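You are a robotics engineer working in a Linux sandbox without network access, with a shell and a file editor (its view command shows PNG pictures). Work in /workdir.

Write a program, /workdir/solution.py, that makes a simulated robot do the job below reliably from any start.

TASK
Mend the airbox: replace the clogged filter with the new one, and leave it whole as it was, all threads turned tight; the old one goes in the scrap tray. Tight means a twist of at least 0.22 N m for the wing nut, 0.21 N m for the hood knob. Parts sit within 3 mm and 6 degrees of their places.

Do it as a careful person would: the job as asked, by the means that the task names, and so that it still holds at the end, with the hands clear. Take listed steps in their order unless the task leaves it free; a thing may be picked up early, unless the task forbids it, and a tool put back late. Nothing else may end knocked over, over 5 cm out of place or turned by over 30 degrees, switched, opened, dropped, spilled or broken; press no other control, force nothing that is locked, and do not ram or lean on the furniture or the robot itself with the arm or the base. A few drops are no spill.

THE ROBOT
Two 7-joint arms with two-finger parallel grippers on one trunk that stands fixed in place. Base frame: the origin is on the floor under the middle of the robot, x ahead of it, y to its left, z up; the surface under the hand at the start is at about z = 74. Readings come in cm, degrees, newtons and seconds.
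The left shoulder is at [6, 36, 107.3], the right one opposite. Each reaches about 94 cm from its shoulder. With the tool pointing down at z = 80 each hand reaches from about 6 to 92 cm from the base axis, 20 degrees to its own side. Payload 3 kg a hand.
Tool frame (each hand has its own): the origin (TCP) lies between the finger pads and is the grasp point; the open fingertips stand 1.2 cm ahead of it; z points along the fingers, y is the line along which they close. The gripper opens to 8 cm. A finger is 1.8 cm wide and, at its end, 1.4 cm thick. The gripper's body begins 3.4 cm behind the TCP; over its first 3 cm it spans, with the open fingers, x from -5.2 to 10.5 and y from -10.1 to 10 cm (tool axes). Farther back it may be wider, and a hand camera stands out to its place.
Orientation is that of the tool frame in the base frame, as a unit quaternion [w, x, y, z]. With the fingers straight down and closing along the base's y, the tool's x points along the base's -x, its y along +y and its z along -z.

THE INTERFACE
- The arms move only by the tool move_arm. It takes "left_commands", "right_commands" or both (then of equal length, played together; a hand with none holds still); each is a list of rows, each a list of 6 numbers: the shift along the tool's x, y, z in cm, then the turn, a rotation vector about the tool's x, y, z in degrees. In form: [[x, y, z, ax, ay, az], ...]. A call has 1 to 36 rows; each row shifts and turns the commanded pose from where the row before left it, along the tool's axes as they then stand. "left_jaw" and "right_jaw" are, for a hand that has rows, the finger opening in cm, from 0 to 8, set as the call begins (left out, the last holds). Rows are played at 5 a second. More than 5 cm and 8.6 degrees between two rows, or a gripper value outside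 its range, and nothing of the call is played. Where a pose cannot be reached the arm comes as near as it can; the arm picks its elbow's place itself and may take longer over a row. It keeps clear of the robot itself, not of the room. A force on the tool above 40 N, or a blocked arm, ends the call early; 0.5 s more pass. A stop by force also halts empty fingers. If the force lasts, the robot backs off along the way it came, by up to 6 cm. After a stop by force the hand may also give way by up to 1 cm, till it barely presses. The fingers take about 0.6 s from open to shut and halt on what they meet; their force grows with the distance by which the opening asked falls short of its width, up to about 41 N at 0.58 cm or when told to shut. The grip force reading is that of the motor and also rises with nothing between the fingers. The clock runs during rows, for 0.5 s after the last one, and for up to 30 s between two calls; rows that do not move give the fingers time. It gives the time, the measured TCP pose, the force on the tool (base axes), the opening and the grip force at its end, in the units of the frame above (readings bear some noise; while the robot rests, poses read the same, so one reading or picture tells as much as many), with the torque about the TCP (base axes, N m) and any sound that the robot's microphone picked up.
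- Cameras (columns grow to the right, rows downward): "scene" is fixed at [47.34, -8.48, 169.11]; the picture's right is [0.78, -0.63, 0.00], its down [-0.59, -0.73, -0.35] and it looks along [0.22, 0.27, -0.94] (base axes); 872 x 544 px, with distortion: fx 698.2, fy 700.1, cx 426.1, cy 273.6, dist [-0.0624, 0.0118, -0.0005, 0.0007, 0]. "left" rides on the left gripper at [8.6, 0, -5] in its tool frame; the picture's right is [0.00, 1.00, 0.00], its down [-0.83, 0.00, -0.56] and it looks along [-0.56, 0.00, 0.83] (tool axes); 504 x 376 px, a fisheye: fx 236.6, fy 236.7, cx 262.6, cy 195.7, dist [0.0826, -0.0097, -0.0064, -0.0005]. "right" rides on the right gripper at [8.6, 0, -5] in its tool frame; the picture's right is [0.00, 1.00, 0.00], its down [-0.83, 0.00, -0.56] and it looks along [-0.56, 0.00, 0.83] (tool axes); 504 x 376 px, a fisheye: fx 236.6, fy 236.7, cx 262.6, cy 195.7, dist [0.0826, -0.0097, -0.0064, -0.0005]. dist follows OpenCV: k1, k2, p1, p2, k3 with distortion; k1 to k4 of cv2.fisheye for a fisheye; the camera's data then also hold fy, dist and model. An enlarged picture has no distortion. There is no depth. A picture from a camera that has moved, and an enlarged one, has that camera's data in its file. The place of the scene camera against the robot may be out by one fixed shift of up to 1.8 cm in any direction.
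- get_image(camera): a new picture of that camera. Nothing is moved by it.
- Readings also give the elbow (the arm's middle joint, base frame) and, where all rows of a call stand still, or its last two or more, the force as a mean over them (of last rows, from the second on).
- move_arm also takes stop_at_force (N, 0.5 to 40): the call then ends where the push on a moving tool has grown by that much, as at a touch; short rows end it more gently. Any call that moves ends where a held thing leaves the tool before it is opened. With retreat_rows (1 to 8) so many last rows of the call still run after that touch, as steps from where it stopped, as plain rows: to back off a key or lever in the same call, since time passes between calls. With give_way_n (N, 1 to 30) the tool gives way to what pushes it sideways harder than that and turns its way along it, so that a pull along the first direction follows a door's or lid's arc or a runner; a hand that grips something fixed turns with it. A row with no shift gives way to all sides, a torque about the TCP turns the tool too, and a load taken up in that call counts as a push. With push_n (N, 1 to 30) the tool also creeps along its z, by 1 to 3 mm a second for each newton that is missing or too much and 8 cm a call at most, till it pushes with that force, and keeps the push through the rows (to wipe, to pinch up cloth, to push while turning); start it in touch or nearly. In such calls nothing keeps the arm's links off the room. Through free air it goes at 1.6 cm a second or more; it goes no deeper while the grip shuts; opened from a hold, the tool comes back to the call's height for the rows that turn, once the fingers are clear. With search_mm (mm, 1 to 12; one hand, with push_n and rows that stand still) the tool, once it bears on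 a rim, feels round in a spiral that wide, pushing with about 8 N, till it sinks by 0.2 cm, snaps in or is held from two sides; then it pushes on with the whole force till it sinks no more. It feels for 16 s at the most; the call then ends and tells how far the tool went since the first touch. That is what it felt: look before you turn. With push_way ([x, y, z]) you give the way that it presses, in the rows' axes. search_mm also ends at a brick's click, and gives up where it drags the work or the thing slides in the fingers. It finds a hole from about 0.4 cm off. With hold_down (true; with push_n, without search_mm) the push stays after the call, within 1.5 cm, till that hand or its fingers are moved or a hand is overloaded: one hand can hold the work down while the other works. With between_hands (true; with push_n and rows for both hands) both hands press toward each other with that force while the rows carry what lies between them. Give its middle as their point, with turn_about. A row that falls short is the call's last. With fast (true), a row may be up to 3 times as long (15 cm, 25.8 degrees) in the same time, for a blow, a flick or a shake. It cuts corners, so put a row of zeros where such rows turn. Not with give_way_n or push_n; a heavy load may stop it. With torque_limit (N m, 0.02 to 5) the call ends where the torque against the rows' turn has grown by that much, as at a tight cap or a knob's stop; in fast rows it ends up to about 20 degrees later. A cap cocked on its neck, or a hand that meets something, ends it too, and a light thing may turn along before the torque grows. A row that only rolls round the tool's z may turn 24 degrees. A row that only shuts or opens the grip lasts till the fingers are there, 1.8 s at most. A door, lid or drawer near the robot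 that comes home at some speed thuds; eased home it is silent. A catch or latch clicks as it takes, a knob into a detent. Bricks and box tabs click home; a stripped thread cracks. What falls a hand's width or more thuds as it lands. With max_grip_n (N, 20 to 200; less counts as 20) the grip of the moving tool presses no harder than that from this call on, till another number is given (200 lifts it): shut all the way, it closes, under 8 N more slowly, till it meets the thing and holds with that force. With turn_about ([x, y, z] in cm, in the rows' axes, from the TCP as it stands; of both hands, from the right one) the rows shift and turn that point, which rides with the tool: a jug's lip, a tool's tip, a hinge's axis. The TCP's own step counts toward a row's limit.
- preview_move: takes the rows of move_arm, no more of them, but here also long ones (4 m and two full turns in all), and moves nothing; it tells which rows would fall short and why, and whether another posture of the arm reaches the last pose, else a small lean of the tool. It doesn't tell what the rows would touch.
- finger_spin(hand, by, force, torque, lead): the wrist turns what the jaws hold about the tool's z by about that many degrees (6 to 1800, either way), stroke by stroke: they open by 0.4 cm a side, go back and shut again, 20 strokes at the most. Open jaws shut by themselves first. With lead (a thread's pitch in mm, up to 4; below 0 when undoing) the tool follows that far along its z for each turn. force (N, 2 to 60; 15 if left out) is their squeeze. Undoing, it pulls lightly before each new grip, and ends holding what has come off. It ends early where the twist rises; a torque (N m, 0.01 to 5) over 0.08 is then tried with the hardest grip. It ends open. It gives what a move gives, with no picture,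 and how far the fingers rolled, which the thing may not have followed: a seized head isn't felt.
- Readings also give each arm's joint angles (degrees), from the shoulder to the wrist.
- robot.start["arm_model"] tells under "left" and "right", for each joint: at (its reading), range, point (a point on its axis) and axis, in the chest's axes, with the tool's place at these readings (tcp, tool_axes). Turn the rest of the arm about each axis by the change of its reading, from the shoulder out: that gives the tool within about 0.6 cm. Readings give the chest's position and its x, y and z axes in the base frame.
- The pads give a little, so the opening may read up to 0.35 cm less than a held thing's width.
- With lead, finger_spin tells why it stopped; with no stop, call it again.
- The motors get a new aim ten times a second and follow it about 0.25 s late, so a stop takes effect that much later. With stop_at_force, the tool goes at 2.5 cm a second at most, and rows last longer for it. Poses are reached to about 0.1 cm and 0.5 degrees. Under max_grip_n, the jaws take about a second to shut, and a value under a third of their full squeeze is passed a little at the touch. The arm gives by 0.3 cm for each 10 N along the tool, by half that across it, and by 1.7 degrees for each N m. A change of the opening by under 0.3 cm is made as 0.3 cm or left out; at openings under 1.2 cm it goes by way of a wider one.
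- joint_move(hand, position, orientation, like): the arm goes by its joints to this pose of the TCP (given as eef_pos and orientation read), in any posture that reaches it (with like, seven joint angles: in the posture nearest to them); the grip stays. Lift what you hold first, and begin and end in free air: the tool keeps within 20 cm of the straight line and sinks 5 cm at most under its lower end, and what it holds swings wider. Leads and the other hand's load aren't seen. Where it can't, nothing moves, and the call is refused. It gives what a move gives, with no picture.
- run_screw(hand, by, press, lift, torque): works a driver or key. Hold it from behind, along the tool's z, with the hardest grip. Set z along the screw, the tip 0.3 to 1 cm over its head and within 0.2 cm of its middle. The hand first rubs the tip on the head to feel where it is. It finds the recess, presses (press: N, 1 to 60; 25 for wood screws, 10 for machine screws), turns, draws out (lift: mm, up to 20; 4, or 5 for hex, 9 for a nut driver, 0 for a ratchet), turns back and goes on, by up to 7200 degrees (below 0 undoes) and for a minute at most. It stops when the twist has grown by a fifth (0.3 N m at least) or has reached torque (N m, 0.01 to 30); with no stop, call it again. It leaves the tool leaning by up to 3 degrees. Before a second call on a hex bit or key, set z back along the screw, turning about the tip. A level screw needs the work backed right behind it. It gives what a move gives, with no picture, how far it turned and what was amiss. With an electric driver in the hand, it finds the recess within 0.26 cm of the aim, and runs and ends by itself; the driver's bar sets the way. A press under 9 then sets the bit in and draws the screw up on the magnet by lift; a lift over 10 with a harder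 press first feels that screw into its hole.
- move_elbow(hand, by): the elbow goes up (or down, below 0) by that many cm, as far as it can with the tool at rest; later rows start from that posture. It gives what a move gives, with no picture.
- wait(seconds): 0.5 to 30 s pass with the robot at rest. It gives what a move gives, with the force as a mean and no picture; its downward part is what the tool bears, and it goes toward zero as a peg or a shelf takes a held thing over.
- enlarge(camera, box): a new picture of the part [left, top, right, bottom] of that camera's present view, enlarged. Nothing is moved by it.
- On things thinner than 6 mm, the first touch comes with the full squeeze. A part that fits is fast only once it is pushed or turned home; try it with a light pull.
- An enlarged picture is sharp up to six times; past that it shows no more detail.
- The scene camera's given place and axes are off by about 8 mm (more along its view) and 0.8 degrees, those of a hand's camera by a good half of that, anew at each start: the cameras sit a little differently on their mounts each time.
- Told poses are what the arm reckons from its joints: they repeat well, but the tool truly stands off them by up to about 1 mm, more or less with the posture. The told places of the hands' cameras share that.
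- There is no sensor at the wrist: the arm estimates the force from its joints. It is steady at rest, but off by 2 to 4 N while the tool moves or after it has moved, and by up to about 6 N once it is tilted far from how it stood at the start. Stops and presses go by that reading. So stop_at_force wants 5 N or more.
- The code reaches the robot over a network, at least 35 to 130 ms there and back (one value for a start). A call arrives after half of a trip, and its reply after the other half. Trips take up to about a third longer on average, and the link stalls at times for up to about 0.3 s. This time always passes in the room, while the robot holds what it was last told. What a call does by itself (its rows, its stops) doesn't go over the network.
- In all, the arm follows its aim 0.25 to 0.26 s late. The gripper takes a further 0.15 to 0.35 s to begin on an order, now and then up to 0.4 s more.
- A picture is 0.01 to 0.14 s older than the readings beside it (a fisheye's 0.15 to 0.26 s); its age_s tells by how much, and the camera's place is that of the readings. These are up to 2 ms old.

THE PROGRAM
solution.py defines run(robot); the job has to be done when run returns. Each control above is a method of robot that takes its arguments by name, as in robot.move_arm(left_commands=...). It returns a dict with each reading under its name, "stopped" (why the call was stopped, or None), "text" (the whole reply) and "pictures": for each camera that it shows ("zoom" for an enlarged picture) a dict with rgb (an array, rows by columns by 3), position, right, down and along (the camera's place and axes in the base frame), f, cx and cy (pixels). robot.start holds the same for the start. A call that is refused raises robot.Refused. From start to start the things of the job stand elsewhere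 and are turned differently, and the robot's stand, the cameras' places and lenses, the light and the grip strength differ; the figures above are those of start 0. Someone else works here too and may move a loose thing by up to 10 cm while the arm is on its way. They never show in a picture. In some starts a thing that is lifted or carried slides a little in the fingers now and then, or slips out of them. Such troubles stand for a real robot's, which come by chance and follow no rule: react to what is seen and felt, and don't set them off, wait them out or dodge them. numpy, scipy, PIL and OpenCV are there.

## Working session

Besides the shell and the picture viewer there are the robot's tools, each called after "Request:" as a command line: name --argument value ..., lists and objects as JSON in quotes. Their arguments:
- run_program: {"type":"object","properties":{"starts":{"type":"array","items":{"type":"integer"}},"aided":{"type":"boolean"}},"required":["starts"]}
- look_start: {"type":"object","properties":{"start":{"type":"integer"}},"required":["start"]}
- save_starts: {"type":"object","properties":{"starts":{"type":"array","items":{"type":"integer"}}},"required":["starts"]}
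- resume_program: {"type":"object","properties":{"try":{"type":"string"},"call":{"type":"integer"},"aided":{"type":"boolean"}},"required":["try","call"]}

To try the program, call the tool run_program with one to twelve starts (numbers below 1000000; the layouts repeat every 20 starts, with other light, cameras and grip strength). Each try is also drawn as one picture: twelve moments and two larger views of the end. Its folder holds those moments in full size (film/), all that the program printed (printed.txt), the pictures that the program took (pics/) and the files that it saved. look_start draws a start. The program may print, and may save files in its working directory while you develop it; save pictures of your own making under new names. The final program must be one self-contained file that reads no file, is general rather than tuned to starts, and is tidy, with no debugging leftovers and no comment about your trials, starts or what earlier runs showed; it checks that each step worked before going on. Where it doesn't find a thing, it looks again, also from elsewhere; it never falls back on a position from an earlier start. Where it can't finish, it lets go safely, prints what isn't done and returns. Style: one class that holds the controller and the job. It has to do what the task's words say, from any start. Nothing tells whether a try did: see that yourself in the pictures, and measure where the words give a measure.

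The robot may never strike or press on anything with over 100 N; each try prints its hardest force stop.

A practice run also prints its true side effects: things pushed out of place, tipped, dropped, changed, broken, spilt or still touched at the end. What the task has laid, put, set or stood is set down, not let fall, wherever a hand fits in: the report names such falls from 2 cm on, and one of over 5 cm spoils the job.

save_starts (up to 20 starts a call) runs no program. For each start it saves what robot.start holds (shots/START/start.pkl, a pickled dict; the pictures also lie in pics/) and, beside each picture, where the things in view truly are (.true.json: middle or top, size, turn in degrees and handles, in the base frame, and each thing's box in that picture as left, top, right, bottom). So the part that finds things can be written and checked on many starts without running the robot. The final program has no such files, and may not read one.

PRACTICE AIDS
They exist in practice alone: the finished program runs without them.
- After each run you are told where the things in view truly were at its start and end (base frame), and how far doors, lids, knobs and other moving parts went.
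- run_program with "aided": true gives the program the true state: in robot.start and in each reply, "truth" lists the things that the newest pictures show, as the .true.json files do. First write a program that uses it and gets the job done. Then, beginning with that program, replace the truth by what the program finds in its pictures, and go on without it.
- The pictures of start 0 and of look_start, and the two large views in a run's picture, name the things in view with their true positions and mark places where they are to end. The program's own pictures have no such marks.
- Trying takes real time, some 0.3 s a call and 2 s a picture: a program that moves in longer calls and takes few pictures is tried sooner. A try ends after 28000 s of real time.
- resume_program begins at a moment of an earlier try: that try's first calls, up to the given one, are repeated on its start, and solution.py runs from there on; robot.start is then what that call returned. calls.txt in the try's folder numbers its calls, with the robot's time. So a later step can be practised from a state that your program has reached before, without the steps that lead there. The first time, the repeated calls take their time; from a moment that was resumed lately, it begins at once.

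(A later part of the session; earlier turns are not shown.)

```bash
cd /workdir; sed -n 760,1075p src/c_job.py; cat src/d_dev.py; cat dev/h1.py; cat dev/mk.sh
```

```text
        middle, height = self.middle_yaw(hand, centre), max(height, points[:, 2].max() - self.board[2, 3] + 3)
        aims = [self.above(hand, centre, height, yaw) for yaw in range(-225, 226, 45) if abs(yaw - middle) < YAW_WINDOW]
        costs = [np.mean(hidden((tool_pose(aim) @ hand.mount)[:3, 3], points, others)) + abs(aim[3]) / 400
                 for aim in aims]
        pair = min(((a, b) for a, b in itertools.combinations(range(len(aims)), 2) if 2 <= b - a <= 4),
                   key=lambda pair: costs[pair[0]] + costs[pair[1]])
        shots = []
        for index in sorted(pair, key=lambda index: abs(aims[index][3] - hand.aim[3])):
            self.travel(hand, aims[index], 8)
            shots.append(self.zoom(hand, self.base.pose[:3, 3] + [0, 0, height / 2 - 4], height / 2 + 0.8)
                         if self.over_airbox(pose) else self.look(hand, thing, pose))
        return shots

    def recognise(self, thing, shots, guesses, spread):
        """(match, pose) of a thing in some shots. It cannot be sunk into anything; nearly level counts as level."""
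        others = self.bodies_near(thing, guesses[0][:3, 3])
        match, pose = fit(shots, thing.shape, guesses, spread, others)
        if thing.shape is FILTER and tilt_of(pose) > 90:
            pose = pose @ frame((0, 0, 4.6), roll=180)
        if norm(offset(self.base.pose, pose)[:2]) < 0.6:
            match -= max(0, self.board[2, 3] + thing.seat - 0.25 - pose[2, 3])
        elif thing is not self.tray:
            match -= max(0, -0.25 - self.over_floor(apply(pose, thing.shape.hull)))
        if match > GOOD_MATCH and tilt_of(pose) < 2.5:
            level = frame(apply(pose, thing.shape.centre) - thing.shape.centre, yaw_of(pose))
            on_board = abs(level[2, 3] - self.board[2, 3]) < 0.25
            level[2, 3] = self.board[2, 3] if on_board else level[2, 3]
            _, pose = fit(shots, thing.shape, [level], (0.1, 0.1, 0.005 if on_board else 0.1, 0.01, 0.01, 1), others)
        return match, pose

    def recognise_near(self, thing, shots, pose, tilt):
        guesses = [pose @ frame(yaw=turn) for turn in range(0, thing.period, 20)]
        return self.recognise(thing, shots, guesses, (0.5, 0.5, 0.4, tilt, tilt, 6))

    def recognise_lying(self, thing, shots, place, spread):
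        """(match, pose) for each way in which a thing may lie on the floor near a place, flat and then propped up."""
        floor = self.board[2, 3] if thing is self.tray else self.floor(place)
        for askew, rest in itertools.product(((0.1, 3, 3), (0.4, 10, 10)), thing.rests):
            guesses = [frame([*place[:2], floor], turn) @ rest for turn in range(0, 360, 24)]
            yield self.recognise(thing, shots, guesses, (spread, spread, *askew, 6))

    def locate_base(self, hand, shots):
        """See where the base stands within the play of its nest."""
        match, pose = fit(shots, BASE, [self.board @ frame(yaw=90)], (0.15, 0.15, 0.005, 0.01, 0.01, 0.05),
                          self.bodies_near(self.base, self.board[:3, 3]))
        if match > GOOD_MATCH:
            self.base.pose, self.base_seen_by = pose, hand

    def find(self, thing):
        """Note where a thing is now; the search goes on until a match is beyond doubt."""
        thing.last_seen = thing.last_seen if thing.pose is None else thing.pose
        match, pose = best_of(self.sightings(thing), SURE_MATCH)
        if match < GOOD_MATCH:
            raise InterruptedError(f'the {thing.name} was not found')
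        if thing.last_seen is not None and (inv(thing.last_seen) @ pose)[0, 0] < 0:
            pose = pose @ frame(yaw=180)
        thing.pose = pose
        return True

    def sightings(self, thing):
        """(match, pose) from close by: where a thing was, and then wherever else something like it shows."""
        if thing.pose is not None:
            yield self.confirm(thing, thing.pose)
        searches = [self.search_board(thing), self.search_airbox(thing)]
        if thing.last_seen is not None and norm(offset(self.base.pose, thing.last_seen)[:2]) < 4:
            searches.reverse()
        for match, pose in itertools.chain(*searches):
            if match > GOOD_MATCH:
                yield self.confirm(thing, pose)

    def confirm(self, thing, pose):
        """(match, pose) of a thing in two views of a pose at which it is expected."""
        hand = self.nearest_hand(pose[:3, 3])
        shots = self.views(hand, thing, pose)
        trials = (self.recognise_near(thing, shots, pose, tilt) for tilt in (3, 9))
        if not self.over_airbox(pose):
            otherwise = self.recognise_lying(thing, shots, apply(pose, thing.shape.centre), 0.5)
            return best_of(itertools.chain(trials, otherwise), CLEAR_MATCH)
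        sighting = best_of(trials, CLEAR_MATCH)
        if sighting[0] > GOOD_MATCH:
            thing.pose = sighting[1]
            self.locate_base(hand, shots)
        return sighting

    def search_board(self, thing):
        """(match, pose) for whatever has a thing's colour, seen from high over each area of the board."""
        last = self.board if thing.last_seen is None else thing.last_seen
        stations = [apply(self.board, np.array([x, y, 0])) for x in (-12, 0) for y in (-20, 0, 20)]
        spread = 0.5 + 0.1 * thing.shape.radius
        for station in sorted(stations, key=lambda station: norm(station - [2, 0, 0] - last[:3, 3])):
            hand = self.nearest_hand(station)
            self.travel(hand, self.above(hand, station, 28, 0), 8)
            shots = [(spot, self.zoom(hand, spot, thing.shape.radius + 3 * spread))
                     for spot in self.likely_spots(hand, thing)]
            for spot, shot in shots:
                yield best_of(self.recognise_lying(thing, [shot], spot, spread), CLEAR_MATCH)

    def search_airbox(self, thing):
        """(match, pose) of a part on the airbox: on the stud, or else anyhow on top of what is there."""
        if not thing.seat:
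            return
        seated = self.base.pose @ frame((0, 0, thing.thread_top or thing.seat))
        shots = self.views(self.nearest_hand(seated[:3, 3]), thing, seated, 24)
        yield self.recognise_near(thing, shots, seated, 5)
        for _ in range(2):
            guesses = best_tinted(shots, thing, [self.askew_on_airbox(thing) for _ in range(5000)], 150,
                                  self.board_grid((-9, 9), (-12, 12)))
            _, pose = self.recognise(thing, shots, guesses, (0.5, 0.5, 0.4, 6, 6, 8))
            yield self.recognise_near(thing, shots, pose, 8)

    def askew_on_airbox(self, part):
        """A guess by chance at how a part has landed on the airbox; the small ones may have tumbled."""
        x, y, z, yaw, pitch, roll = self.chance.uniform(-1, 1, 6)
        rest = part.rests[self.chance.integers(len(part.rests)) if part.thread_top and z > 0 else 0]
        centre = [3 * x, 2 * y, part.seat + part.shape.centre[2] + (0.2 + 0.3 * z) * part.shape.radius]
        return (self.base.pose @ frame(centre, 0, 25 * pitch, 25 * roll) @ frame(yaw=180 * yaw)
                @ frame(-apply(rest, part.shape.centre)) @ rest)

    def board_grid(self, xs, ys):
        x, y = np.meshgrid(np.arange(*xs, 0.25), np.arange(*ys, 0.25))
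        return apply(self.board, np.dstack([x, y, 0 * x]))

    def likely_spots(self, hand, thing):
        picture, grid = self.picture(hand.name), self.board_grid((-26, 13), (-42, 42))
        levels = self.floor(grid) - self.board[2, 3]
        grid[..., 2] += levels + min(thing.shape.centre[2], 3)
        bodies = [(other.shape, other.pose) for other in self.standing(thing, self.tray)] + self.fingers(hand)
        return tinted_spots(picture, camera_pose(picture) @ hand.camera_error, grid, levels, bodies, thing)

    def sight_hood(self):
        """The rough pose of the hood, from any camera that shows it."""
        foot = self.board[2, 3] + self.hood.seat
        for camera in ('scene', 'right', 'left'):
            picture = self.picture(camera)
            for pixel in red_patches(picture)[:3]:
                place = point_seen(picture, pixel, foot + 4.5)
                hand = max(self.hands, key=lambda hand: norm(hand.shoulder - place))
                if self.stretch(hand, tool_pose([*place, 0, 0, 0])) > 15:
                    continue
                self.travel(hand, self.above(hand, place, 28, 0), 8)
                guesses = [frame([*place[:2], foot], turn) for turn in range(0, 180, 20)]
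                match, pose = fit([self.zoom(hand, place, 11)], HOOD, guesses, (1.6, 1.6, 0.6, 0.5, 0.5, 5), [])
                if match > GOOD_MATCH:
                    return frame([*pose[:2, 3], foot], yaw_of(pose))
        for hand in self.hands:
            self.park(hand)
        raise InterruptedError('no camera shows the hood')

    def orbit(self, hand, pose):
        """Shots of the hood from all sides, at two heights."""
        centre, shots = apply(pose, HOOD.centre), []
        toward = hand.shoulder - centre
        place = centre + 4 * toward / norm(toward)
        for turn, height in ((-115, 27), (-60, 20), (0, 27), (60, 20), (115, 24)):
            self.travel(hand, self.above(hand, place, height, self.middle_yaw(hand, place) + turn * hand.side), 8)
            shots.append(self.zoom(hand, centre, 8.5))
        return shots

    def feel_hood_top(self, hand, pose):
        """The height of the hood's top, touched with a fingertip on either side of the knob."""
        middle = self.middle_yaw(hand, pose[:3, 3])
        aim = np.r_[pose[:2, 3], pose[2, 3] + 7.9 + 1.2, middle + wrap(yaw_of(pose) + 90 - middle, 180), 0, 0]
        self.travel(hand, at_height(aim, aim[2] + 4.5), 4.8)
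        if not self.move(hand, at_height(aim, aim[2] - 2.5), pace=0.2, stop_at_force=TOUCH):
            raise InterruptedError('the hood was not felt')
        return self.measured(hand)[2, 3] - 1.2

    # Moving

    def make_hand(self, name, side):
        hand = SimpleNamespace(name=name, side=side, shoulder=SHOULDER * [1, -side, 1], load=None, grasp=None,
                               stuck=False, camera_error=np.eye(4), lens=self.robot.start['pictures'][name])
        hand.ordered = self.measured(hand)
        hand.aim = self.aim_for(hand, hand.ordered)
        hand.mount = inv(hand.ordered) @ camera_pose(hand.lens)
        return hand

    def call(self, control, **arguments):
        reply = getattr(self.robot, control)(**arguments)
        if 'left_eef_pos' in reply:
            self.readings = reply
        return reply

    def reading(self, hand, name):
        return self.readings[f'{hand.name}_{name}']

    def measured(self, hand):
        pose = frame(self.reading(hand, 'eef_pos'))
        pose[:3, :3] = Rotation.from_quat(np.roll(self.reading(hand, 'orientation'), -1)).as_matrix()
        return pose

    def set_jaws(self, hand, opening):
        self.call('move_arm', **{f'{hand.name}_commands': [[0] * 6], f'{hand.name}_jaw': opening})
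        return self.reading(hand, 'grip_width')

    def move(self, hand, aim, pace=3.5, spin=8, opening=None, must_arrive=True, **limits):
        """Go straight to an aim, by `pace` cm and `spin` degrees a row at most; tells whether a limit stopped it."""
        start, change = hand.aim, aim - hand.aim
        count = np.ceil(max(norm(change[:3]) / pace, norm(change[3:]) / spin, 1))
        if norm(change[:3]) > 0.07 * count or norm(start[4:]) + norm(aim[4:]) > 0.4:
            count = max(count, np.ceil(norm(change[3:]) / 8))
        if opening is not None:
            limits[f'{hand.name}_jaw'] = opening
        way = start + np.outer(np.arange(1, count + 1) / count, change)
        for first in range(0, len(way), 36):
            rows = []
            for hand.aim in way[first:first + 36]:
                rows.append(np.round(offset(hand.ordered, tool_pose(hand.aim)), 2).tolist())
                hand.ordered = hand.ordered @ nudge(rows[-1])
            stopped = self.call('move_arm', **{f'{hand.name}_commands': rows}, **limits)['stopped']
            tool = self.measured(hand)
            missed = norm(offset(tool, hand.ordered) / [1, 1, 1, 4, 4, 4]) > 1.2
            if stopped or missed:
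                turn = Rotation.from_matrix(tool[:3, :3])
                nearest = min([start, *way], key=lambda point: (
                    turn.inv() * Rotation.from_matrix(tool_pose(point)[:3, :3])).magnitude())
                hand.ordered, hand.aim = tool, aim_of(tool, nearest[3])
            self.check_load(hand, stopped)
            if stopped and any(limit in limits for limit in ('stop_at_force', 'torque_limit')):
                return True
            if stopped or missed and must_arrive:
                hand.stuck = True
                raise InterruptedError(f'the {hand.name} arm did not get through ({stopped or "it fell short"})')
        return False

    def swing(self, hand, tool, joints):
        """Go by the joints to a pose, in the posture nearest to a given one; tells whether the arm could."""
        try:
            reply = self.call('joint_move', hand=hand.name, position=tool[:3, 3].tolist(),
                              orientation=np.roll(Rotation.from_matrix(tool[:3, :3]).as_quat(), 1).tolist(),
                              like=joints)
        except self.robot.Refused:
            return False
        hand.ordered = self.measured(hand)
        hand.aim = self.aim_for(hand, hand.ordered)
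        self.check_load(hand, reply['stopped'])
        return not reply['stopped']

    def check_load(self, hand, stopped):
        """Notice a part that has left the fingers."""
        part, width = hand.load, self.reading(hand, 'grip_width')
        if part and ('left the tool' in str(stopped) or width < EMPTY
                     or hand.grasp.kind == 'usual' and width < hand.grasp.width - 0.7):
            self.release(hand)
            part.last_seen, part.pose, part.fallen = part.pose, None, not part.thread_top
            raise InterruptedError(f'the {part.name} slipped out of the fingers')

    def settle(self, hand):
        """Make up for what the arm stands off its aim."""
        for _ in range(3):
            if norm(self.measured(hand)[:3, 3] - hand.aim[:3]) > 0.08:
                hand.ordered = self.measured(hand)
                self.move(hand, hand.aim)

    def raise_elbow(self, hand):
        """Bring the elbow back over the line from shoulder to wrist, where it is clear of the room."""
        for _ in range(3):
            x, y, _ = self.wrist(hand, self.measured(hand)) - hand.shoulder
            elbow = self.reading(hand, 'elbow') - hand.shoulder
            if abs(elbow @ [-y, x, 0]) < 6 * np.hypot(x, y):
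                return
            self.call('move_elbow', hand=hand.name, by=10)
            if self.reading(hand, 'elbow')[2] < hand.shoulder[2] + elbow[2] + 1:
                return

    def clear_height(self, tool, part=None, pose=None):
        """The height of the TCP at which a hand in this attitude, and a part in it, pass over everything."""
        top = max([self.board[2, 3] + STUD_TIP] + [highest(thing.shape, thing.pose) for thing in self.standing(part)])
        bottom = apply(tool, hand_points(8))[:, 2].min()
        if part:
            bottom = min(bottom, lowest(part.shape, pose))
        return top + 1.2 + tool[2, 3] - bottom

    def rise(self, hand, aim):
        """Go up to where the hand can pass over everything on its way to an aim; gives that height."""
        tools = [tool_pose(point) for point in np.linspace(hand.aim, aim, 4)]
        height = max(self.clear_height(tool, hand.load, tool @ inv(hand.grasp.pose) if hand.load else None)
                     for tool in tools)
        if hand.aim[2] < height - 4 and not hand.load and norm(hand.aim[4:]) > 10:
            self.move(hand, drawn_back(hand.aim, 4), pace=1.5, must_arrive=False)
        if hand.aim[2] < height - 0.3:
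            self.move(hand, at_height(hand.aim, height), pace=2, must_arrive=hand.aim[2] < height - 4)
        self.raise_elbow(hand)
        return height

    def parking(self, hand):
        return np.array([42, self.board[1, 3] / 2 - 42 * hand.side, 108, 0, 0, 0])

    def park(self, hand):
        """Go out of the way by the joints, which also unwinds the arm. The tool may sag on such a move."""
        aim = self.parking(hand)
        if norm(hand.aim - aim) > 3 or hand.stuck:
            height = self.rise(hand, aim) + 6
            if hand.aim[2] < height - 1:
                start = self.above(hand, hand.aim, height - self.board[2, 3], hand.aim[3])
                self.move(hand, np.r_[start[:3], hand.aim[3:]], must_arrive=False)
            if not self.swing(hand, tool_pose(aim), PARKED_JOINTS):
                self.move(hand, aim)
            hand.stuck = False

    def travel(self, hand, aim, opening=None):
        """With the other hand out of the way, pass over everything to an aim and feel the way down to it."""
        self.park(self.other(hand))
        height = max(self.rise(hand, aim), aim[2])
        self.move(hand, at_height(aim, height), pace=2.5 if hand.load else 3.5, opening=opening)
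        self.raise_elbow(hand)
        if height > aim[2] + 0.01 and self.move(hand, aim, pace=0.5, stop_at_force=TOUCH + 4):
            raise InterruptedError('the hand touched something on its way down')


def run(robot):
    AirboxJob(robot).run()


# ---- development wrapper ----
import pickle, time, os, sys, traceback
np.set_printoptions(precision=2, suppress=True, linewidth=220)
TN={'hood':'red airbox hood','retaining plate':'filter retaining plate','old filter':'clogged filter'}
LOGF=open('dev.txt','w'); MOVF=open('moves.txt','w')
def say(*a):
    print(*a,file=LOGF,flush=True)
_fit=fit
FITS=[]
def fit(shots,shape,guesses,spread,others,pivot=None):
    m,p=_fit(shots,shape,guesses,spread,others,pivot)
    name=[k for k,v in globals().items() if v is shape and k.isupper()][0]
    FITS.append(dict(shots=[s.i for s in shots],shape=name,guesses=guesses,spread=spread,pivot=pivot,match=m,pose=p,
        others=[([k for k,v in globals().items() if v is s and k.isupper()][0],T) for s,T in others],caller=sys._getframe(1).f_code.co_name))
    say('      fit#%d'%(len(FITS)-1),FITS[-1]['caller'],name,FITS[-1]['shots'],'m %.2f'%m,p[:3,3],'yaw %.1f tilt %.1f'%(yaw_of(p),tilt_of(p)))
    return m,p
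class Dev(AirboxJob):
    def __init__(s,robot):
        s.truth={}; s.log=[]; s.n=0; s.depth=0; s.t0=time.time()
        if RESUME:
            d=pickle.load(open(RESUME,'rb')); s.__dict__.update(d); s.robot=robot; s.log=[]; s.readings=robot.start if 'left_eef_pos' in robot.start else s.readings
            for t in s.things: t.shape=globals()[t.shape]
            ref=AirboxJob.__new__(AirboxJob); ref.make_hand=lambda *a:None; AirboxJob.__init__(ref,robot)
            if not hasattr(s,'nest'): s.nest=ref.nest; s.nest.pose=s.board@frame(yaw=90); s.things.insert(1,s.nest); s.failed_tools=[]
            for t,r in zip(s.things,ref.things): t.__dict__.update({k:v for k,v in vars(r).items() if k not in('pose','last_seen') or not hasattr(t,k)})
            s.chance=ref.chance
            for h in s.hands:
                h.stuck=getattr(h,'stuck',False)
                if h.grasp: h.grasp.slack=0.3
        else: super().__init__(robot); s.stepno=0
        s.skip=s.stepno; s.stepno=0
    def call(s,control,**kw):
        s.n+=1
        try: r=super().call(control,**kw)
        except s.robot.Refused as e: say('      REFUSED',control,str(e)[:200]); raise
        for t in r.get('truth',[]) or []:
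            if 'centre' in t: s.truth[t['name']]=t
        if control=='move_elbow': print(s.n,'ELBOW',kw['hand'],r[kw['hand']+'_elbow'],r['t'],file=MOVF,flush=True)
        if r.get('stopped'): say('      stop:',r['stopped'][:90])
        if 'sound' in str(r.get('text')) or 'thud' in str(r.get('text')) or 'crack' in str(r.get('text')): say('      TEXT',[l for l in r['text'].split('\n') if 'sound' in l or 'thud' in l or 'crack' in l])
        return r
    def keep(s,pic,**kw):
        pic=dict(pic); pic['png']=cv2.imencode('.jpg',pic.pop('rgb'),[1,97,cv2.IMWRITE_JPEG_SAMPLING_FACTOR,cv2.IMWRITE_JPEG_SAMPLING_FACTOR_444])[1]
        s.log.append(dict(pic=pic,truth=dict(s.truth),tag=sys._getframe(2).f_code.co_name+'<'+sys._getframe(3).f_code.co_name,**kw)); return len(s.log)-1
    def zoom(s,hand,c,r):
        sh=super().zoom(hand,c,r); sh.i=s.keep(sh.picture,camera=sh.camera,hand=hand.name,tool=s.measured(hand),w=s.reading(hand,'grip_width'),err=hand.camera_error); return sh
    def picture(s,cam):
        p=super().picture(cam); h=[h for h in s.hands if h.name==cam]
        s.keep(p,hand=cam,board=s.board,things={t.name:t.pose for t in s.things},**(dict(camera=camera_pose(p)@h[0].camera_error,tool=s.measured(h[0]),w=s.reading(h[0],'grip_width')) if h else {})); return p
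    def err(s,thing,pose=None):
        t=s.truth.get(TN.get(thing.name,thing.name)); pose=thing.pose if pose is None else pose
        if not t or pose is None: return ''
        hh=apply(pose,np.array([0,0,t['size'][2]/2]))
        return 'err %s yaw %.0f tilt %.0f/%d'%(hh-t['centre'],wrap(yaw_of(pose)-t['yaw']-(90 if thing is s.nut else 0),thing.period),tilt_of(pose),t['tilt'])
    def stamp(s): return '[%d %.0fs %.0fr]'%(s.n,s.readings['t'],time.time()-s.t0)
    def snapshot(s,name):
        shapes=[t.shape for t in s.things]
        for t in s.things: t.shape=[k for k,v in globals().items() if v is t.shape and k.isupper()][0]
        pickle.dump({k:v for k,v in s.__dict__.items() if k not in('robot','log','t0')},open('state_%s.pkl'%name,'wb'))
        for t,sh in zip(s.things,shapes): t.shape=sh
    def persist(s,words,step,*a):
        if s.stepno<s.skip: s.stepno+=1; return
        if s.stepno>=STOP: raise RuntimeError('dev stop')
        def once(*a):
            s.snapshot('%04d'%s.n); say(s.stamp(),'STEP',s.stepno,words)
            try: return step(*a)
            except InterruptedError as e: say(s.stamp(),'  !!',e); raise
            finally: s.save()
        super().persist(words,once,*a); s.stepno+=1
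    def save(s): pickle.dump(s.log,open('log.pkl','wb')); pickle.dump(FITS,open('fits.pkl','wb'))
    def find(s,t):
        r=super().find(t); say('   found',t.name,t.pose[:3,3]-s.board[:3,3],s.err(t)); return r
    def survey(s):
        r=super().survey(); say('   survey',s.base.pose[:3,3],yaw_of(s.base.pose),s.err(s.hood),*[offset(np.eye(4),h.camera_error) for h in s.hands]); return r
    def feel_hood_top(s,h,p):
        z=super().feel_hood_top(h,p); say('   touch',z,'guess',p[2,3]+7.9,s.reading(h,'wrist_force')); return z
    def plan(s,part,places):
        t=time.time(); o=super().plan(part,places)
        if not o: say('   plan NONE none',part.name,'%.1fs'%(time.time()-t)); return o
        h,g=o; say('   plan',h.name,g.kind,'w%.2f'%g.width,s.aim_for(h,part.pose@g.pose),'bend %.0f'%s.wrist_bend(h,part.pose@g.pose),part.name,'%.1fs'%(time.time()-t)); return o
    def swing(s,h,tool,joints):
        t=s.readings['t']; r=super().swing(h,tool,joints); print(s.n,h.name,'SWING',r,'z',tool[:3,2],'x',tool[:3,0],np.round(s.reading(h,'joint angles')).astype(int),np.round(s.reading(h,'elbow')),'e',offset(tool,s.measured(h)),'%.1fs'%(s.readings['t']-t),file=MOVF,flush=True); return r
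    def push_out(s,p):
        t=time.time(); r=super().push_out(p); say('   PUSH',r,'%.0fs'%(time.time()-t)); return r
    def confirm(s,t,p):
        m,q=super().confirm(t,p); say('    confirm %.2f'%m); s.lastm=m; return m,q
    def hand_over(s,h):
        say('   HANDOVER',h.name); return super().hand_over(h)
    def grip(s,h,part,w):
        e=s.measured(h)[:3,3]-h.aim[:3]
        s.ws=[]
        try: super().grip(h,part,w)
        finally: say('   grip',h.name,part.name,h.aim,'e',e,'w',s.ws,'h %.2f'%s.height(part))
    def set_jaws(s,h,o):
        w=super().set_jaws(h,o); s.ws=getattr(s,'ws',[])[-1:]+[w]; return w
    def lower(s,h,goal):
        a=super().lower(h,goal); say('   lower',h.load.name,'short %.2f'%(h.aim[2]-a[2]),'xy',h.aim[:2]-a[:2]); return a
    def locate_base(s,h,shots):
        super().locate_base(h,shots); say('   base',h.name,s.base.pose[:3,3]-s.board[:3,3],s.err(s.base))
    def check_hold(s,h):
        before=h.grasp.pose; super().check_hold(h); say('   hold',h.load.name,'change',offset(np.eye(4),inv(h.grasp.pose)@before),s.err(h.load,s.held(h)))
    def release(s,h):
        say('   release',h.load.name,h.aim,s.held(h)[:3,3]-s.base.pose[:3,3],'F',s.reading(h,'wrist_force')); super().release(h)
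    def move(s,h,aim,**kw):
        a=h.aim
        try: return super().move(h,aim,**kw)
        finally: print(s.n,h.name,sys._getframe(1).f_code.co_name,bool(h.load),'d',aim-a,'e',s.measured(h)[:3,3]-h.aim[:3],offset(h.ordered,s.measured(h))[3:],'stop' if s.readings['stopped'] else '',s.reading(h,'wrist_force'),np.round(s.reading(h,'joint angles')).astype(int),np.round(s.reading(h,'elbow')),h.aim,'b%.0f'%s.wrist_bend(h,s.measured(h)),file=MOVF,flush=True)
    def twist(s,h,yaw,**kw):
        r=super().twist(h,yaw,**kw); say('      twist %.0f'%r,'Tz',s.reading(h,'torque')[2],'F',s.reading(h,'wrist_force'),'w',s.reading(h,'grip_width')); return r
RESUME=None; STOP=99
def run(robot):
    d=Dev(robot)
    try: d.run()
    except Exception: say(traceback.format_exc()); raise
    finally: say(d.stamp(),'END'); d.save()
# practice: let parts go on purpose
P_DROP=0.45
class Drop(Dev):
    def persist(s,words,step,*a):
        if not hasattr(s,'rng'): s.rng=np.random.default_rng(int(s.robot.start['pictures']['scene']['rgb'].sum())+SALT)
        s.drop=None
        if s.stepno>=s.skip and s.rng.random()<P_DROP: s.drop=(s.rng.choice(['lift','travel','travel']),s.rng.uniform(0.1,1))
        super().persist(words,step,*a)
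    def move(s,h,aim,**kw):
        who=sys._getframe(1).f_code.co_name
        if h.load and s.drop and who==s.drop[0] and norm((aim-h.aim)[:3])>2:
            f=s.drop[1]; s.drop=None
            super().move(h,h.aim+f*(aim-h.aim),**kw)
            say(s.stamp(),'  DROP',h.load.name,who,'%.2f'%f,s.held(h)[:3,3]-s.board[:3,3])
            s.set_jaws(h,h.grasp.opening); s.check_load(h,'left the tool')
        return super().move(h,aim,**kw)
SALT=1
def run(robot):
    d=Drop(robot)
    try: d.run()
    except Exception: say(traceback.format_exc()); raise
    finally: say(d.stamp(),'END'); d.save()
#!/bin/bash
# mk.sh final | dev [python lines appended]
cd /workdir
cat src/a_geometry.py src/b_vision.py src/c_job.py > solution.py
if [ "$1" != final ]; then cat src/d_dev.py >> solution.py; shift; for l in "$@"; do echo "$l" >> solution.py; done; fi
python3 -m py_compile solution.py && wc -l solution.py
```

```bash
cd /workdir; grep -n "DROP\|STEP\|!!\|found\|confirm\|plan\|PUSH" runs/036_start42/dev.txt | sed -n '/DROP old/,$p' | head -60; ls runs/036_start42 | head -50; cat dev/show.py
```

```text
231:[400 796s 730r]   DROP old filter travel 0.57 [ 1.41 12.1  14.21]
234:[402 798s 731r]   !! the old filter slipped out of the fingers
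235:[402 798s 731r] STEP 7 put the old filter in the tray
238:    confirm 0.84
239:   found scrap tray [ 2.5 21.5  0. ] err [ 0.11 -0.02  0.07] yaw -0 tilt 0/0
389:    confirm 0.32
394:    confirm 0.39
395:[495 1056s 1098r]   !! the old filter was not found
396:[495 1056s 1098r] STEP 7 put the old filter in the tray
399:    confirm 0.83
400:   found scrap tray [ 2.5 21.5 -0. ] err [ 0.1  -0.03  0.07] yaw -0 tilt 0/0
552:    confirm 0.43
555:   found old filter [ 1.38 -0.38  3.25] err [ -1.31 -11.22   1.51] yaw -2 tilt 35/22
556:   plan left usual w4.34 [  69.39   -4.57   81.89 -113.73  -26.02   38.73] bend -15 old filter 0.0s
558:[591 1316s 1393r]   !! the old filter is no longer where it was
559:[591 1316s 1393r] STEP 7 put the old filter in the tray
562:    confirm 0.81
563:   found scrap tray [ 2.51 21.51  0.  ] err [ 0.12 -0.02  0.07] yaw -0 tilt 0/0
566:    confirm 0.36
574:    confirm 0.43
579:    confirm 0.39
630:    confirm 0.29
663:    confirm 0.41
678:    confirm 0.28
751:   found old filter [ 1.41 -0.52  3.19] err [ -1.31 -11.18   1.44] yaw -1 tilt 35/22
752:   plan left usual w4.34 [  69.36   -4.4    81.69 -103.91  -19.97   37.77] bend -14 old filter 0.1s
754:[721 1680s 1759r]   !! the old filter is no longer where it was
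755:[721 1680s 1759r] STEP 7 put the old filter in the tray
758:    confirm 0.81
759:   found scrap tray [ 2.51 21.5   0.  ] err [ 0.12 -0.02  0.07] yaw -0 tilt 0/0
762:    confirm 0.35
770:    confirm 0.35
857:    confirm 0.11
924:[826 1948s 2053r]   !! the old filter was not found
925:[826 1948s 2053r] STEP 7 put the old filter in the tray
928:    confirm 0.83
929:   found scrap tray [ 2.51 21.51  0.  ] err [ 0.12 -0.01  0.07] yaw -0 tilt 0/0
932:    confirm 0.41
940:    confirm 0.37
1021:    confirm 0.41
1036:    confirm 0.13
1063:    confirm 0.35
1112:[945 2264s 2394r]   !! the old filter was not found
1113:[945 2264s 2394r] STEP 7 put the old filter in the tray
1116:    confirm 0.84
1117:   found scrap tray [ 2.52 21.49  0.  ] err [ 0.12 -0.03  0.07] yaw -0 tilt 0/0
1120:    confirm 0.34
1126:    confirm 0.37
1273:[1041 2519s 2664r]   !! the old filter was not found
1274:[1041 2519s 2664r] STEP 7 put the old filter in the tray
1277:    confirm 0.82
1278:   found scrap tray [ 2.5  21.51  0.  ] err [ 0.11 -0.02  0.07] yaw -0 tilt 0/0
1281:    confirm 0.42
1343:    confirm 0.20
1364:    confirm 0.42
1449:[1146 2855s 3024r]   !! the old filter was not found
1450:[1146 2855s 3024r] STEP 7 put the old filter in the tray
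1453:    confirm 0.83
1454:   found scrap tray [ 2.49 21.5   0.  ] err [ 0.1  -0.03  0.07] yaw -0 tilt 0/0
1457:    confirm 0.41
calls.txt
dev.txt
film
film.png
fits.pkl
log.pkl
moves.txt
pics
printed.txt
solution.py
state_0000.pkl
state_0042.pkl
state_0055.pkl
state_0072.pkl
state_0120.pkl
state_0155.pkl
state_0162.pkl
state_0177.pkl
state_0208.pkl
state_0215.pkl
state_0277.pkl
state_0306.pkl
state_0317.pkl
state_0332.pkl
state_0367.pkl
state_0374.pkl
state_0402.pkl
state_0495.pkl
state_0591.pkl
state_0721.pkl
state_0826.pkl
state_0945.pkl
state_1041.pkl
state_1146.pkl
state_1241.pkl
state_1336.pkl
state_1431.pkl
state_1531.pkl
state_1636.pkl
state_1740.pkl
state_1844.pkl
exec(open('/workdir/dev/v.py').read())
# show.py COLS W run id id ... run id ...
items=[]
for a in sys.argv[3:]:
    if '_' in a: items.append((a,[]))
    else: items[-1][1].append(a if a[0]=='p' else int(a))
show(items,int(sys.argv[1]),int(sys.argv[2]))
```

```bash
cd /workdir; grep -n "DROP\|STEP\|!!\|found\|confirm\|plan\|PUSH" runs/036_start50/dev.txt | sed -n '/DROP old/,$p' | head -70
```

```text
226:[380 736s 708r]   DROP old filter travel 0.67 [ 1.7  14.28 14.2 ]
229:[382 738s 710r]   !! the old filter slipped out of the fingers
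230:[382 738s 710r] STEP 7 put the old filter in the tray
239:    confirm 0.77
240:   found scrap tray [ 2.48 21.46  0.  ] err [-0.05 -0.11  0.07] yaw -0 tilt 0/0
279:    confirm 0.21
314:    confirm 0.00
349:    confirm 0.23
394:    confirm 0.19
432:    confirm 0.42
437:    confirm 0.38
438:   found old filter [ 1.58 -0.18  3.71] err [ -2.14 -14.78   0.1 ] yaw -5 tilt 52/0
439:   plan NONE none old filter 0.2s
440:   plan right usual w4.34 [ 58.64   8.84  81.59  88.92   5.8  -51.52] bend -12 old filter 0.1s
443:    confirm 0.90
444:   found hood knob [-11.43   0.07  -0.  ] err [-0.05 -0.    0.07] yaw 7 tilt 0/0
445:   plan right usual w2.93 [48.55 10.   76.92  0.17  0.   -0.  ] bend 32 hood knob 0.8s
453:[527 1138s 1280r] STEP 7 put the old filter in the tray
462:    confirm 0.77
463:   found scrap tray [ 2.48 21.48  0.  ] err [-0.04 -0.1   0.07] yaw -1 tilt 0/0
468:    confirm 0.49
474:    confirm 0.38
479:    confirm 0.38
494:    confirm 0.34
529:    confirm 0.20
636:    confirm 0.19
655:   found old filter [ 1.7  -0.02  3.46] err [ -2.06 -14.74  -0.19] yaw -4 tilt 53/0
656:   plan NONE none old filter 0.2s
657:   plan NONE none old filter 0.2s
658:   plan NONE none old filter 0.2s
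659:   plan NONE none old filter 0.2s
660:   plan NONE none old filter 0.2s
661:   plan NONE none old filter 0.2s
662:   PUSH False 0s
663:[649 1446s 1678r]   !! no hand can take the old filter as it lies
664:[649 1446s 1678r] STEP 7 put the old filter in the tray
673:    confirm 0.76
674:   found scrap tray [ 2.49 21.49  0.  ] err [-0.03 -0.09  0.07] yaw -0 tilt 0/0
679:    confirm 0.48
685:    confirm 0.39
690:    confirm 0.37
705:    confirm 0.33
740:    confirm 0.21
825:    confirm 0.26
868:   found old filter [1.7  0.01 3.41] err [ -2.05 -14.71  -0.22] yaw -4 tilt 53/0
869:   plan NONE none old filter 0.1s
870:   plan NONE none old filter 0.1s
871:   plan NONE none old filter 0.1s
872:   plan NONE none old filter 0.1s
873:   plan NONE none old filter 0.1s
874:   plan NONE none old filter 0.1s
875:   PUSH False 0s
876:[767 1782s 2069r]   !! no hand can take the old filter as it lies
877:[767 1782s 2069r] STEP 7 put the old filter in the tray
886:    confirm 0.75
887:   found scrap tray [ 2.5  21.48  0.  ] err [-0.02 -0.1   0.07] yaw -0 tilt 0/0
892:    confirm 0.49
898:    confirm 0.37
903:    confirm 0.37
944:    confirm 0.20
1028:    confirm 0.10
1080:    confirm 0.20
1081:   found old filter [1.7  0.02 3.42] err [ -2.05 -14.72  -0.21] yaw -4 tilt 53/0
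1082:   plan NONE none old filter 0.1s
1083:   plan NONE none old filter 0.1s
1084:   plan NONE none old filter 0.2s
1085:   plan NONE none old filter 0.2s
1086:   plan NONE none old filter 0.2s
1087:   plan NONE none old filter 0.2s
1088:   PUSH False 0s
```

```bash
cd /workdir; sed -n 234,396p runs/036_start42/dev.txt | awk '{print}' | cut -c1-130 | awk 'NR<=50'; cat dev/v.py
```

```text
[402 798s 731r]   !! the old filter slipped out of the fingers
[402 798s 731r] STEP 7 put the old filter in the tray
      fit#78 recognise TRAY [71, 72] m 0.84 [72.6  16.48 75.5 ] yaw -90.1 tilt 0.2
      fit#79 recognise TRAY [71, 72] m 0.83 [72.61 16.48 75.47] yaw -90.1 tilt 0.0
    confirm 0.84
   found scrap tray [ 2.5 21.5  0. ] err [ 0.11 -0.02  0.07] yaw -0 tilt 0/0
      fit#80 recognise FILTER [74] m 0.20 [ 71.56 -32.77  75.43] yaw 174.4 tilt 2.7
      fit#81 recognise FILTER [74] m 0.13 [ 72.3  -36.11  77.69] yaw 94.9 tilt 90.2
      fit#82 recognise FILTER [74] m 0.21 [ 69.89 -34.28  80.04] yaw -82.2 tilt 179.0
      fit#83 recognise FILTER [74] m 0.24 [ 75.79 -36.15  75.85] yaw -94.1 tilt 22.8
      fit#84 recognise FILTER [74] m 0.32 [ 68.68 -38.26  77.92] yaw 102.9 tilt 82.0
      fit#85 recognise FILTER [74] m 0.24 [ 74.22 -35.29  80.07] yaw 86.0 tilt 157.5
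      fit#86 recognise FILTER [75] m 0.10 [ 81.   -36.99  75.52] yaw 52.7 tilt 1.9
      fit#87 recognise FILTER [75] m 0.15 [ 75.7  -35.89  77.74] yaw 56.0 tilt 91.4
      fit#88 recognise FILTER [75] m 0.17 [ 78.28 -34.46  80.06] yaw -82.1 tilt 177.5
      fit#89 recognise FILTER [75] m 0.19 [ 80.01 -36.06  75.95] yaw -111.4 tilt 23.1
      fit#90 recognise FILTER [75] m 0.17 [ 82.24 -38.44  77.86] yaw -110.1 tilt 74.1
      fit#91 recognise FILTER [75] m 0.19 [ 81.23 -36.86  80.63] yaw -105.1 tilt 157.9
      fit#92 recognise FILTER [76] m 0.27 [77.71 14.31 75.45] yaw -91.1 tilt 2.4
      fit#93 recognise FILTER [76] m 0.34 [81.65 18.44 77.83] yaw -90.7 tilt 94.4
      fit#94 recognise FILTER [76] m 0.28 [77.91 14.31 80.04] yaw 88.6 tilt 177.3
      fit#95 recognise FILTER [76] m 0.32 [80.04 17.68 75.53] yaw -81.5 tilt 28.4
      fit#96 recognise FILTER [76] m 0.29 [80.6  18.23 77.16] yaw -85.0 tilt 77.9
      fit#97 recognise FILTER [76] m 0.32 [78.31 16.31 79.61] yaw 98.9 tilt 151.2
      fit#98 recognise FILTER [77] m 0.24 [78.14 20.8  75.46] yaw -93.0 tilt 1.5
      fit#99 recognise FILTER [77] m 0.24 [81.02 20.91 77.55] yaw -88.8 tilt 87.6
      fit#100 recognise FILTER [77] m 0.23 [78.02 20.68 80.06] yaw 87.4 tilt 178.4
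      fit#101 recognise FILTER [77] m 0.25 [78.62 21.3  75.15] yaw 93.0 tilt 8.6
      fit#102 recognise FILTER [77] m 0.29 [80.74 21.16 77.09] yaw -77.4 tilt 81.3
      fit#103 recognise FILTER [77] m 0.28 [78.24 20.8  79.77] yaw 89.5 tilt 156.3
      fit#104 recognise FILTER [79] m 0.13 [73.3  27.79 75.5 ] yaw -95.6 tilt 0.5
      fit#105 recognise FILTER [79] m 0.25 [74.62 27.12 77.81] yaw -1.7 tilt 93.8
      fit#106 recognise FILTER [79] m 0.14 [73.18 26.72 80.08] yaw 101.6 tilt 178.8
      fit#107 recognise FILTER [79] m 0.18 [74.38 27.87 76.02] yaw -95.0 tilt 18.9
      fit#108 recognise FILTER [79] m 0.32 [72.52 22.95 76.86] yaw -174.2 tilt 72.2
      fit#109 recognise FILTER [79] m 0.14 [72.77 27.03 80.41] yaw 106.8 tilt 164.6
      fit#110 recognise FILTER [80] m 0.22 [61.11 24.9  75.46] yaw 174.0 tilt 1.4
      fit#111 recognise FILTER [80] m 0.14 [58.34 26.31 77.68] yaw 95.4 tilt 90.4
      fit#112 recognise FILTER [80] m 0.24 [60.47 26.46 80.07] yaw -104.4 tilt 178.5
      fit#113 recognise FILTER [80] m 0.22 [60.15 27.03 75.65] yaw 94.1 tilt 4.4
      fit#114 recognise FILTER [80] m 0.19 [57.81 27.94 78.45] yaw 91.0 tilt 101.5
      fit#115 recognise FILTER [80] m 0.23 [61.01 26.63 80.23] yaw -83.2 tilt 173.8
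      fit#116 recognise FILTER [81] m 0.22 [68.9  26.59 75.48] yaw -93.3 tilt 1.0
      fit#117 recognise FILTER [81] m 0.12 [70.97 27.73 77.62] yaw -86.1 tilt 88.4
      fit#118 recognise FILTER [81] m 0.17 [68.1  26.5  80.08] yaw 108.3 tilt 179.6
      fit#119 recognise FILTER [81] m 0.12 [67.45 27.79 76.28] yaw 102.1 tilt 24.9
      fit#120 recognise FILTER [81] m 0.18 [70.86 28.98 77.84] yaw -76.4 tilt 82.2
      fit#121 recognise FILTER [81] m 0.10 [69.35 29.31 80.34] yaw 86.3 tilt 150.8
      fit#122 recognise FILTER [82] m 0.16 [ 71.2  -37.05  75.48] yaw -93.9 tilt 1.1
      fit#123 recognise FILTER [82] m 0.12 [ 71.93 -37.82  77.75] yaw 77.9 tilt 91.4
import sys; sys.path.insert(0,'/workdir/dev')
exec(open('/workdir/src/a_geometry.py').read()+open('/workdir/src/b_vision.py').read())
import lg, time, pickle
np.set_printoptions(precision=2, suppress=True, linewidth=200)
SH={'hood knob':KNOB,'red airbox hood':HOOD,'wing nut':NUT,'filter retaining plate':PLATE,'clogged filter':FILTER,'new filter':FILTER,'airbox base':BASE,'scrap tray':TRAY}
def true_pose(t): return frame([*t['centre'][:2],t['foot_top_z'][0]],t['yaw']+(90 if t['name']=='wing nut' else 0))
def draw(shot,bodies,others=(),scale=1):
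    im=cv2.resize(shot.picture['rgb'],None,fx=scale,fy=scale,interpolation=cv2.INTER_CUBIC)
    for m,T in bodies:
        o=outline(shot,m,T,others,6)
        for u,r in zip(o.pixels,o.weights): cv2.circle(im,tuple(np.round(((u+.5)*scale-.5)*16).astype(int)),16,(0,0,255) if r==1 else (255,0,255),-1,cv2.LINE_AA,4)
    return im
def load(run):
    import glob
    run=glob.glob(f'/workdir/runs/{run}*')[0] if not run.startswith('/') else run
    L=pickle.load(open(run+'/log.pkl','rb')); F=pickle.load(open(run+'/fits.pkl','rb'))
    return L,F
def shot_of(e):
    pic=dict(e['pic']); pic['rgb']=cv2.imdecode(pic['png'],1)
    scr=[(FINGER,e['tool']@frame(yaw=t)@frame((0,e['w']/2,0))) for t in (0,180)] if 'tool' in e else []
    return make_shot(pic,e.get('camera',camera_pose(pic)),scr)
def oth(f): return [(globals()[k],T) for k,T in f['others']]
def show(items,cols=4,w=400):
    ims=[];lab=[]
    for run,ids in items:
        L,F=load(run)
        for i in ids:
            if isinstance(i,str): e=L[int(i[1:])]; ims.append(cv2.imdecode(e['pic']['png'],1)); lab.append(i+' '+e['tag']); continue
            f=F[i]
            for k in f['shots']:
                ims.append(draw(shot_of(L[k]),[(globals()[f['shape']],f['pose'])],oth(f))); lab.append('%s #%d %.2f'%(run,i,f['match']))
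    lg.sheet(ims,cols,w,lab)
```

```bash
cd /workdir; sed -n 230,300p runs/036_start50/dev.txt | cut -c1-130; grep -n "found old" runs/036_start50/dev.txt
```

```text
[382 738s 710r] STEP 7 put the old filter in the tray
      fit#81 recognise TRAY [64, 65] m 0.77 [62.44 31.4  75.5 ] yaw 89.6 tilt 0.5
      fit#82 recognise TRAY [64, 65] m 0.79 [62.45 31.39 75.47] yaw 89.5 tilt 0.0
      fit#83 recognise TRAY [64, 65] m 0.78 [62.44 31.4  75.5 ] yaw 89.6 tilt 0.5
      fit#84 recognise TRAY [64, 65] m 0.79 [62.45 31.39 75.47] yaw 89.5 tilt 0.0
      fit#85 recognise TRAY [64, 65] m 0.76 [62.44 31.4  75.49] yaw -90.4 tilt 0.6
      fit#86 recognise TRAY [64, 65] m 0.78 [62.45 31.39 75.47] yaw -90.5 tilt 0.0
      fit#87 recognise TRAY [64, 65] m 0.78 [62.44 31.4  75.5 ] yaw -90.5 tilt 0.5
      fit#88 recognise TRAY [64, 65] m 0.78 [62.45 31.39 75.47] yaw -90.5 tilt 0.0
    confirm 0.77
   found scrap tray [ 2.48 21.46  0.  ] err [-0.05 -0.11  0.07] yaw -0 tilt 0/0
      fit#89 recognise FILTER [67] m 0.37 [62.58 24.48 75.89] yaw -89.3 tilt 0.9
      fit#90 recognise FILTER [67] m 0.20 [64.39 24.68 78.25] yaw -72.4 tilt 94.5
      fit#91 recognise FILTER [67] m 0.37 [62.6  24.41 80.5 ] yaw 90.8 tilt 179.2
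      fit#92 recognise FILTER [67] m 0.47 [62.57 24.17 76.22] yaw -89.0 tilt 16.4
      fit#93 recognise FILTER [67] m 0.29 [64.42 24.33 78.62] yaw -90.2 tilt 104.2
      fit#94 recognise FILTER [67] m 0.44 [61.41 24.63 80.52] yaw 91.1 tilt 163.7
      fit#95 recognise FILTER [68] m 0.17 [ 63.73 -19.75  75.46] yaw 99.9 tilt 1.3
      fit#96 recognise FILTER [68] m 0.19 [ 61.15 -23.    77.7 ] yaw 75.9 tilt 89.7
      fit#97 recognise FILTER [68] m 0.18 [ 63.64 -19.67  80.06] yaw -80.4 tilt 178.5
      fit#98 recognise FILTER [68] m 0.28 [ 64.8  -22.03  75.91] yaw 78.8 tilt 21.0
      fit#99 recognise FILTER [68] m 0.27 [ 66.48 -22.37  78.41] yaw -81.8 tilt 93.6
      fit#100 recognise FILTER [68] m 0.21 [ 63.73 -21.22  80.29] yaw -100.4 tilt 161.0
      fit#101 recognise FILTER [69] m 0.14 [ 70.23 -20.2   75.47] yaw 77.4 tilt 1.5
      fit#102 recognise FILTER [69] m 0.22 [ 67.65 -20.69  77.67] yaw 86.7 tilt 90.1
      fit#103 recognise FILTER [69] m 0.14 [ 70.19 -20.14  80.07] yaw -102.6 tilt 178.4
      fit#104 recognise FILTER [69] m 0.18 [ 71.19 -22.61  76.39] yaw -112.0 tilt 31.8
      fit#105 recognise FILTER [69] m 0.19 [ 72.19 -21.76  78.17] yaw -109.0 tilt 95.7
      fit#106 recognise FILTER [69] m 0.21 [ 68.25 -20.77  80.1 ] yaw 85.2 tilt 153.4
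      fit#107 recognise FILTER [70] m 0.18 [68.16 36.16 75.46] yaw -94.3 tilt 1.6
      fit#108 recognise FILTER [70] m 0.27 [66.21 36.73 77.82] yaw 91.8 tilt 94.8
      fit#109 recognise FILTER [70] m 0.18 [68.05 36.23 80.06] yaw 86.2 tilt 178.5
      fit#110 recognise FILTER [70] m 0.38 [67.62 37.5  75.35] yaw -79.1 tilt 23.6
      fit#111 recognise FILTER [70] m 0.28 [70.95 36.68 77.26] yaw -79.8 tilt 87.3
      fit#112 recognise FILTER [70] m 0.38 [69.   36.35 79.58] yaw 100.4 tilt 157.0
      fit#113 recognise FILTER [72] m 0.45 [62.64 25.92 75.88] yaw 95.1 tilt 3.2
      fit#114 recognise FILTER [72] m 0.35 [68.17 27.08 77.97] yaw -82.3 tilt 87.9
      fit#115 recognise FILTER [72] m 0.43 [62.84 25.72 80.48] yaw -84.3 tilt 176.4
      fit#116 recognise FILTER [72] m 0.52 [64.76 27.34 76.06] yaw 102.9 tilt 28.7
      fit#117 recognise FILTER [72] m 0.32 [60.08 26.18 77.2 ] yaw 91.1 tilt 74.4
      fit#118 recognise FILTER [72] m 0.53 [62.95 25.77 80.42] yaw 97.5 tilt 164.9
      fit#119 recognise FILTER [76, 77] m 0.31 [63.13 25.24 75.44] yaw 93.5 tilt 19.5
      fit#120 recognise FILTER [76, 77] m 0.32 [63.31 25.21 75.4 ] yaw 91.6 tilt 21.0
      fit#121 recognise FILTER [76, 77] m 0.24 [62.72 24.8  75.85] yaw 111.4 tilt 5.7
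      fit#122 recognise FILTER [76, 77] m 0.21 [59.85 25.23 77.84] yaw 92.0 tilt 85.4
      fit#123 recognise FILTER [76, 77] m 0.23 [62.26 24.85 80.43] yaw -68.6 tilt 174.3
      fit#124 recognise FILTER [76, 77] m 0.28 [62.76 24.61 75.28] yaw -92.3 tilt 13.5
      fit#125 recognise FILTER [76, 77] m 0.20 [64.82 25.41 78.57] yaw -89.7 tilt 111.3
      fit#126 recognise FILTER [76, 77] m 0.27 [61.82 25.17 79.69] yaw 87.3 tilt 166.0
    confirm 0.21
      fit#127 recognise FILTER [73] m 0.26 [50.07 41.77 75.48] yaw -94.5 tilt 1.2
      fit#128 recognise FILTER [73] m 0.13 [48.03 41.26 77.68] yaw 79.9 tilt 90.6
      fit#129 recognise FILTER [73] m 0.25 [50.18 41.78 80.08] yaw 85.9 tilt 178.6
      fit#130 recognise FILTER [73] m 0.21 [49.94 41.68 75.61] yaw 91.9 tilt 2.3
      fit#131 recognise FILTER [73] m 0.18 [52.31 41.29 77.57] yaw -92.9 tilt 88.2
      fit#132 recognise FILTER [73] m 0.20 [50.83 41.75 80.13] yaw -89.1 tilt 175.9
      fit#133 recognise FILTER [74] m 0.23 [64.74 39.03 75.46] yaw -0.5 tilt 1.6
      fit#134 recognise FILTER [74] m 0.28 [65.35 42.25 77.81] yaw -0.8 tilt 93.9
      fit#135 recognise FILTER [74] m 0.21 [64.83 38.94 80.06] yaw 5.8 tilt 178.4
      fit#136 recognise FILTER [74] m 0.21 [64.25 39.09 75.36] yaw -96.0 tilt 12.7
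      fit#137 recognise FILTER [74] m 0.25 [64.33 36.79 77.34] yaw 167.3 tilt 85.7
      fit#138 recognise FILTER [74] m 0.22 [64.92 39.14 79.88] yaw -6.4 tilt 174.8
      fit#139 recognise FILTER [75] m 0.24 [57.19 40.05 75.46] yaw -0.4 tilt 0.5
      fit#140 recognise FILTER [75] m 0.22 [57.44 37.63 77.55] yaw -177.6 tilt 87.3
      fit#141 recognise FILTER [75] m 0.24 [57.29 40.   80.07] yaw 179.8 tilt 179.4
      fit#142 recognise FILTER [75] m 0.14 [57.74 42.63 75.74] yaw -81.1 tilt 8.7
      fit#143 recognise FILTER [75] m 0.30 [57.44 43.68 78.4 ] yaw -96.2 tilt 97.8
      fit#144 recognise FILTER [75] m 0.24 [56.35 40.18 79.89] yaw 6.9 tilt 173.8
      fit#145 recognise FILTER [79] m 0.49 [63.39 24.32 75.89] yaw 87.7 tilt 2.9
      fit#146 recognise FILTER [79] m 0.36 [61.5  24.25 77.91] yaw 89.9 tilt 86.8
      fit#147 recognise FILTER [79] m 0.48 [63.76 24.29 80.46] yaw -86.7 tilt 178.8
222:   found old filter [-0.09 -0.04  4.19] err [-0.02 -0.11  0.05] yaw -0 tilt 0/0
438:   found old filter [ 1.58 -0.18  3.71] err [ -2.14 -14.78   0.1 ] yaw -5 tilt 52/0
655:   found old filter [ 1.7  -0.02  3.46] err [ -2.06 -14.74  -0.19] yaw -4 tilt 53/0
868:   found old filter [1.7  0.01 3.41] err [ -2.05 -14.71  -0.22] yaw -4 tilt 53/0
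1081:   found old filter [1.7  0.02 3.42] err [ -2.05 -14.72  -0.21] yaw -4 tilt 53/0
1294:   found old filter [1.71 0.02 3.43] err [ -2.05 -14.7   -0.21] yaw -4 tilt 53/0
1456:   found old filter [ 1.94 14.67  2.77] err [ 0.02 -0.1   0.04] yaw -1 tilt 0/0
1473:   found old filter [ 2.36 21.45  0.39] err [-0.07 -0.03  0.06] yaw 0 tilt 0/0
1721:   found old filter [ 2.36 21.43  0.38] err [-0.06 -0.05  0.05] yaw 0 tilt 0/0
```

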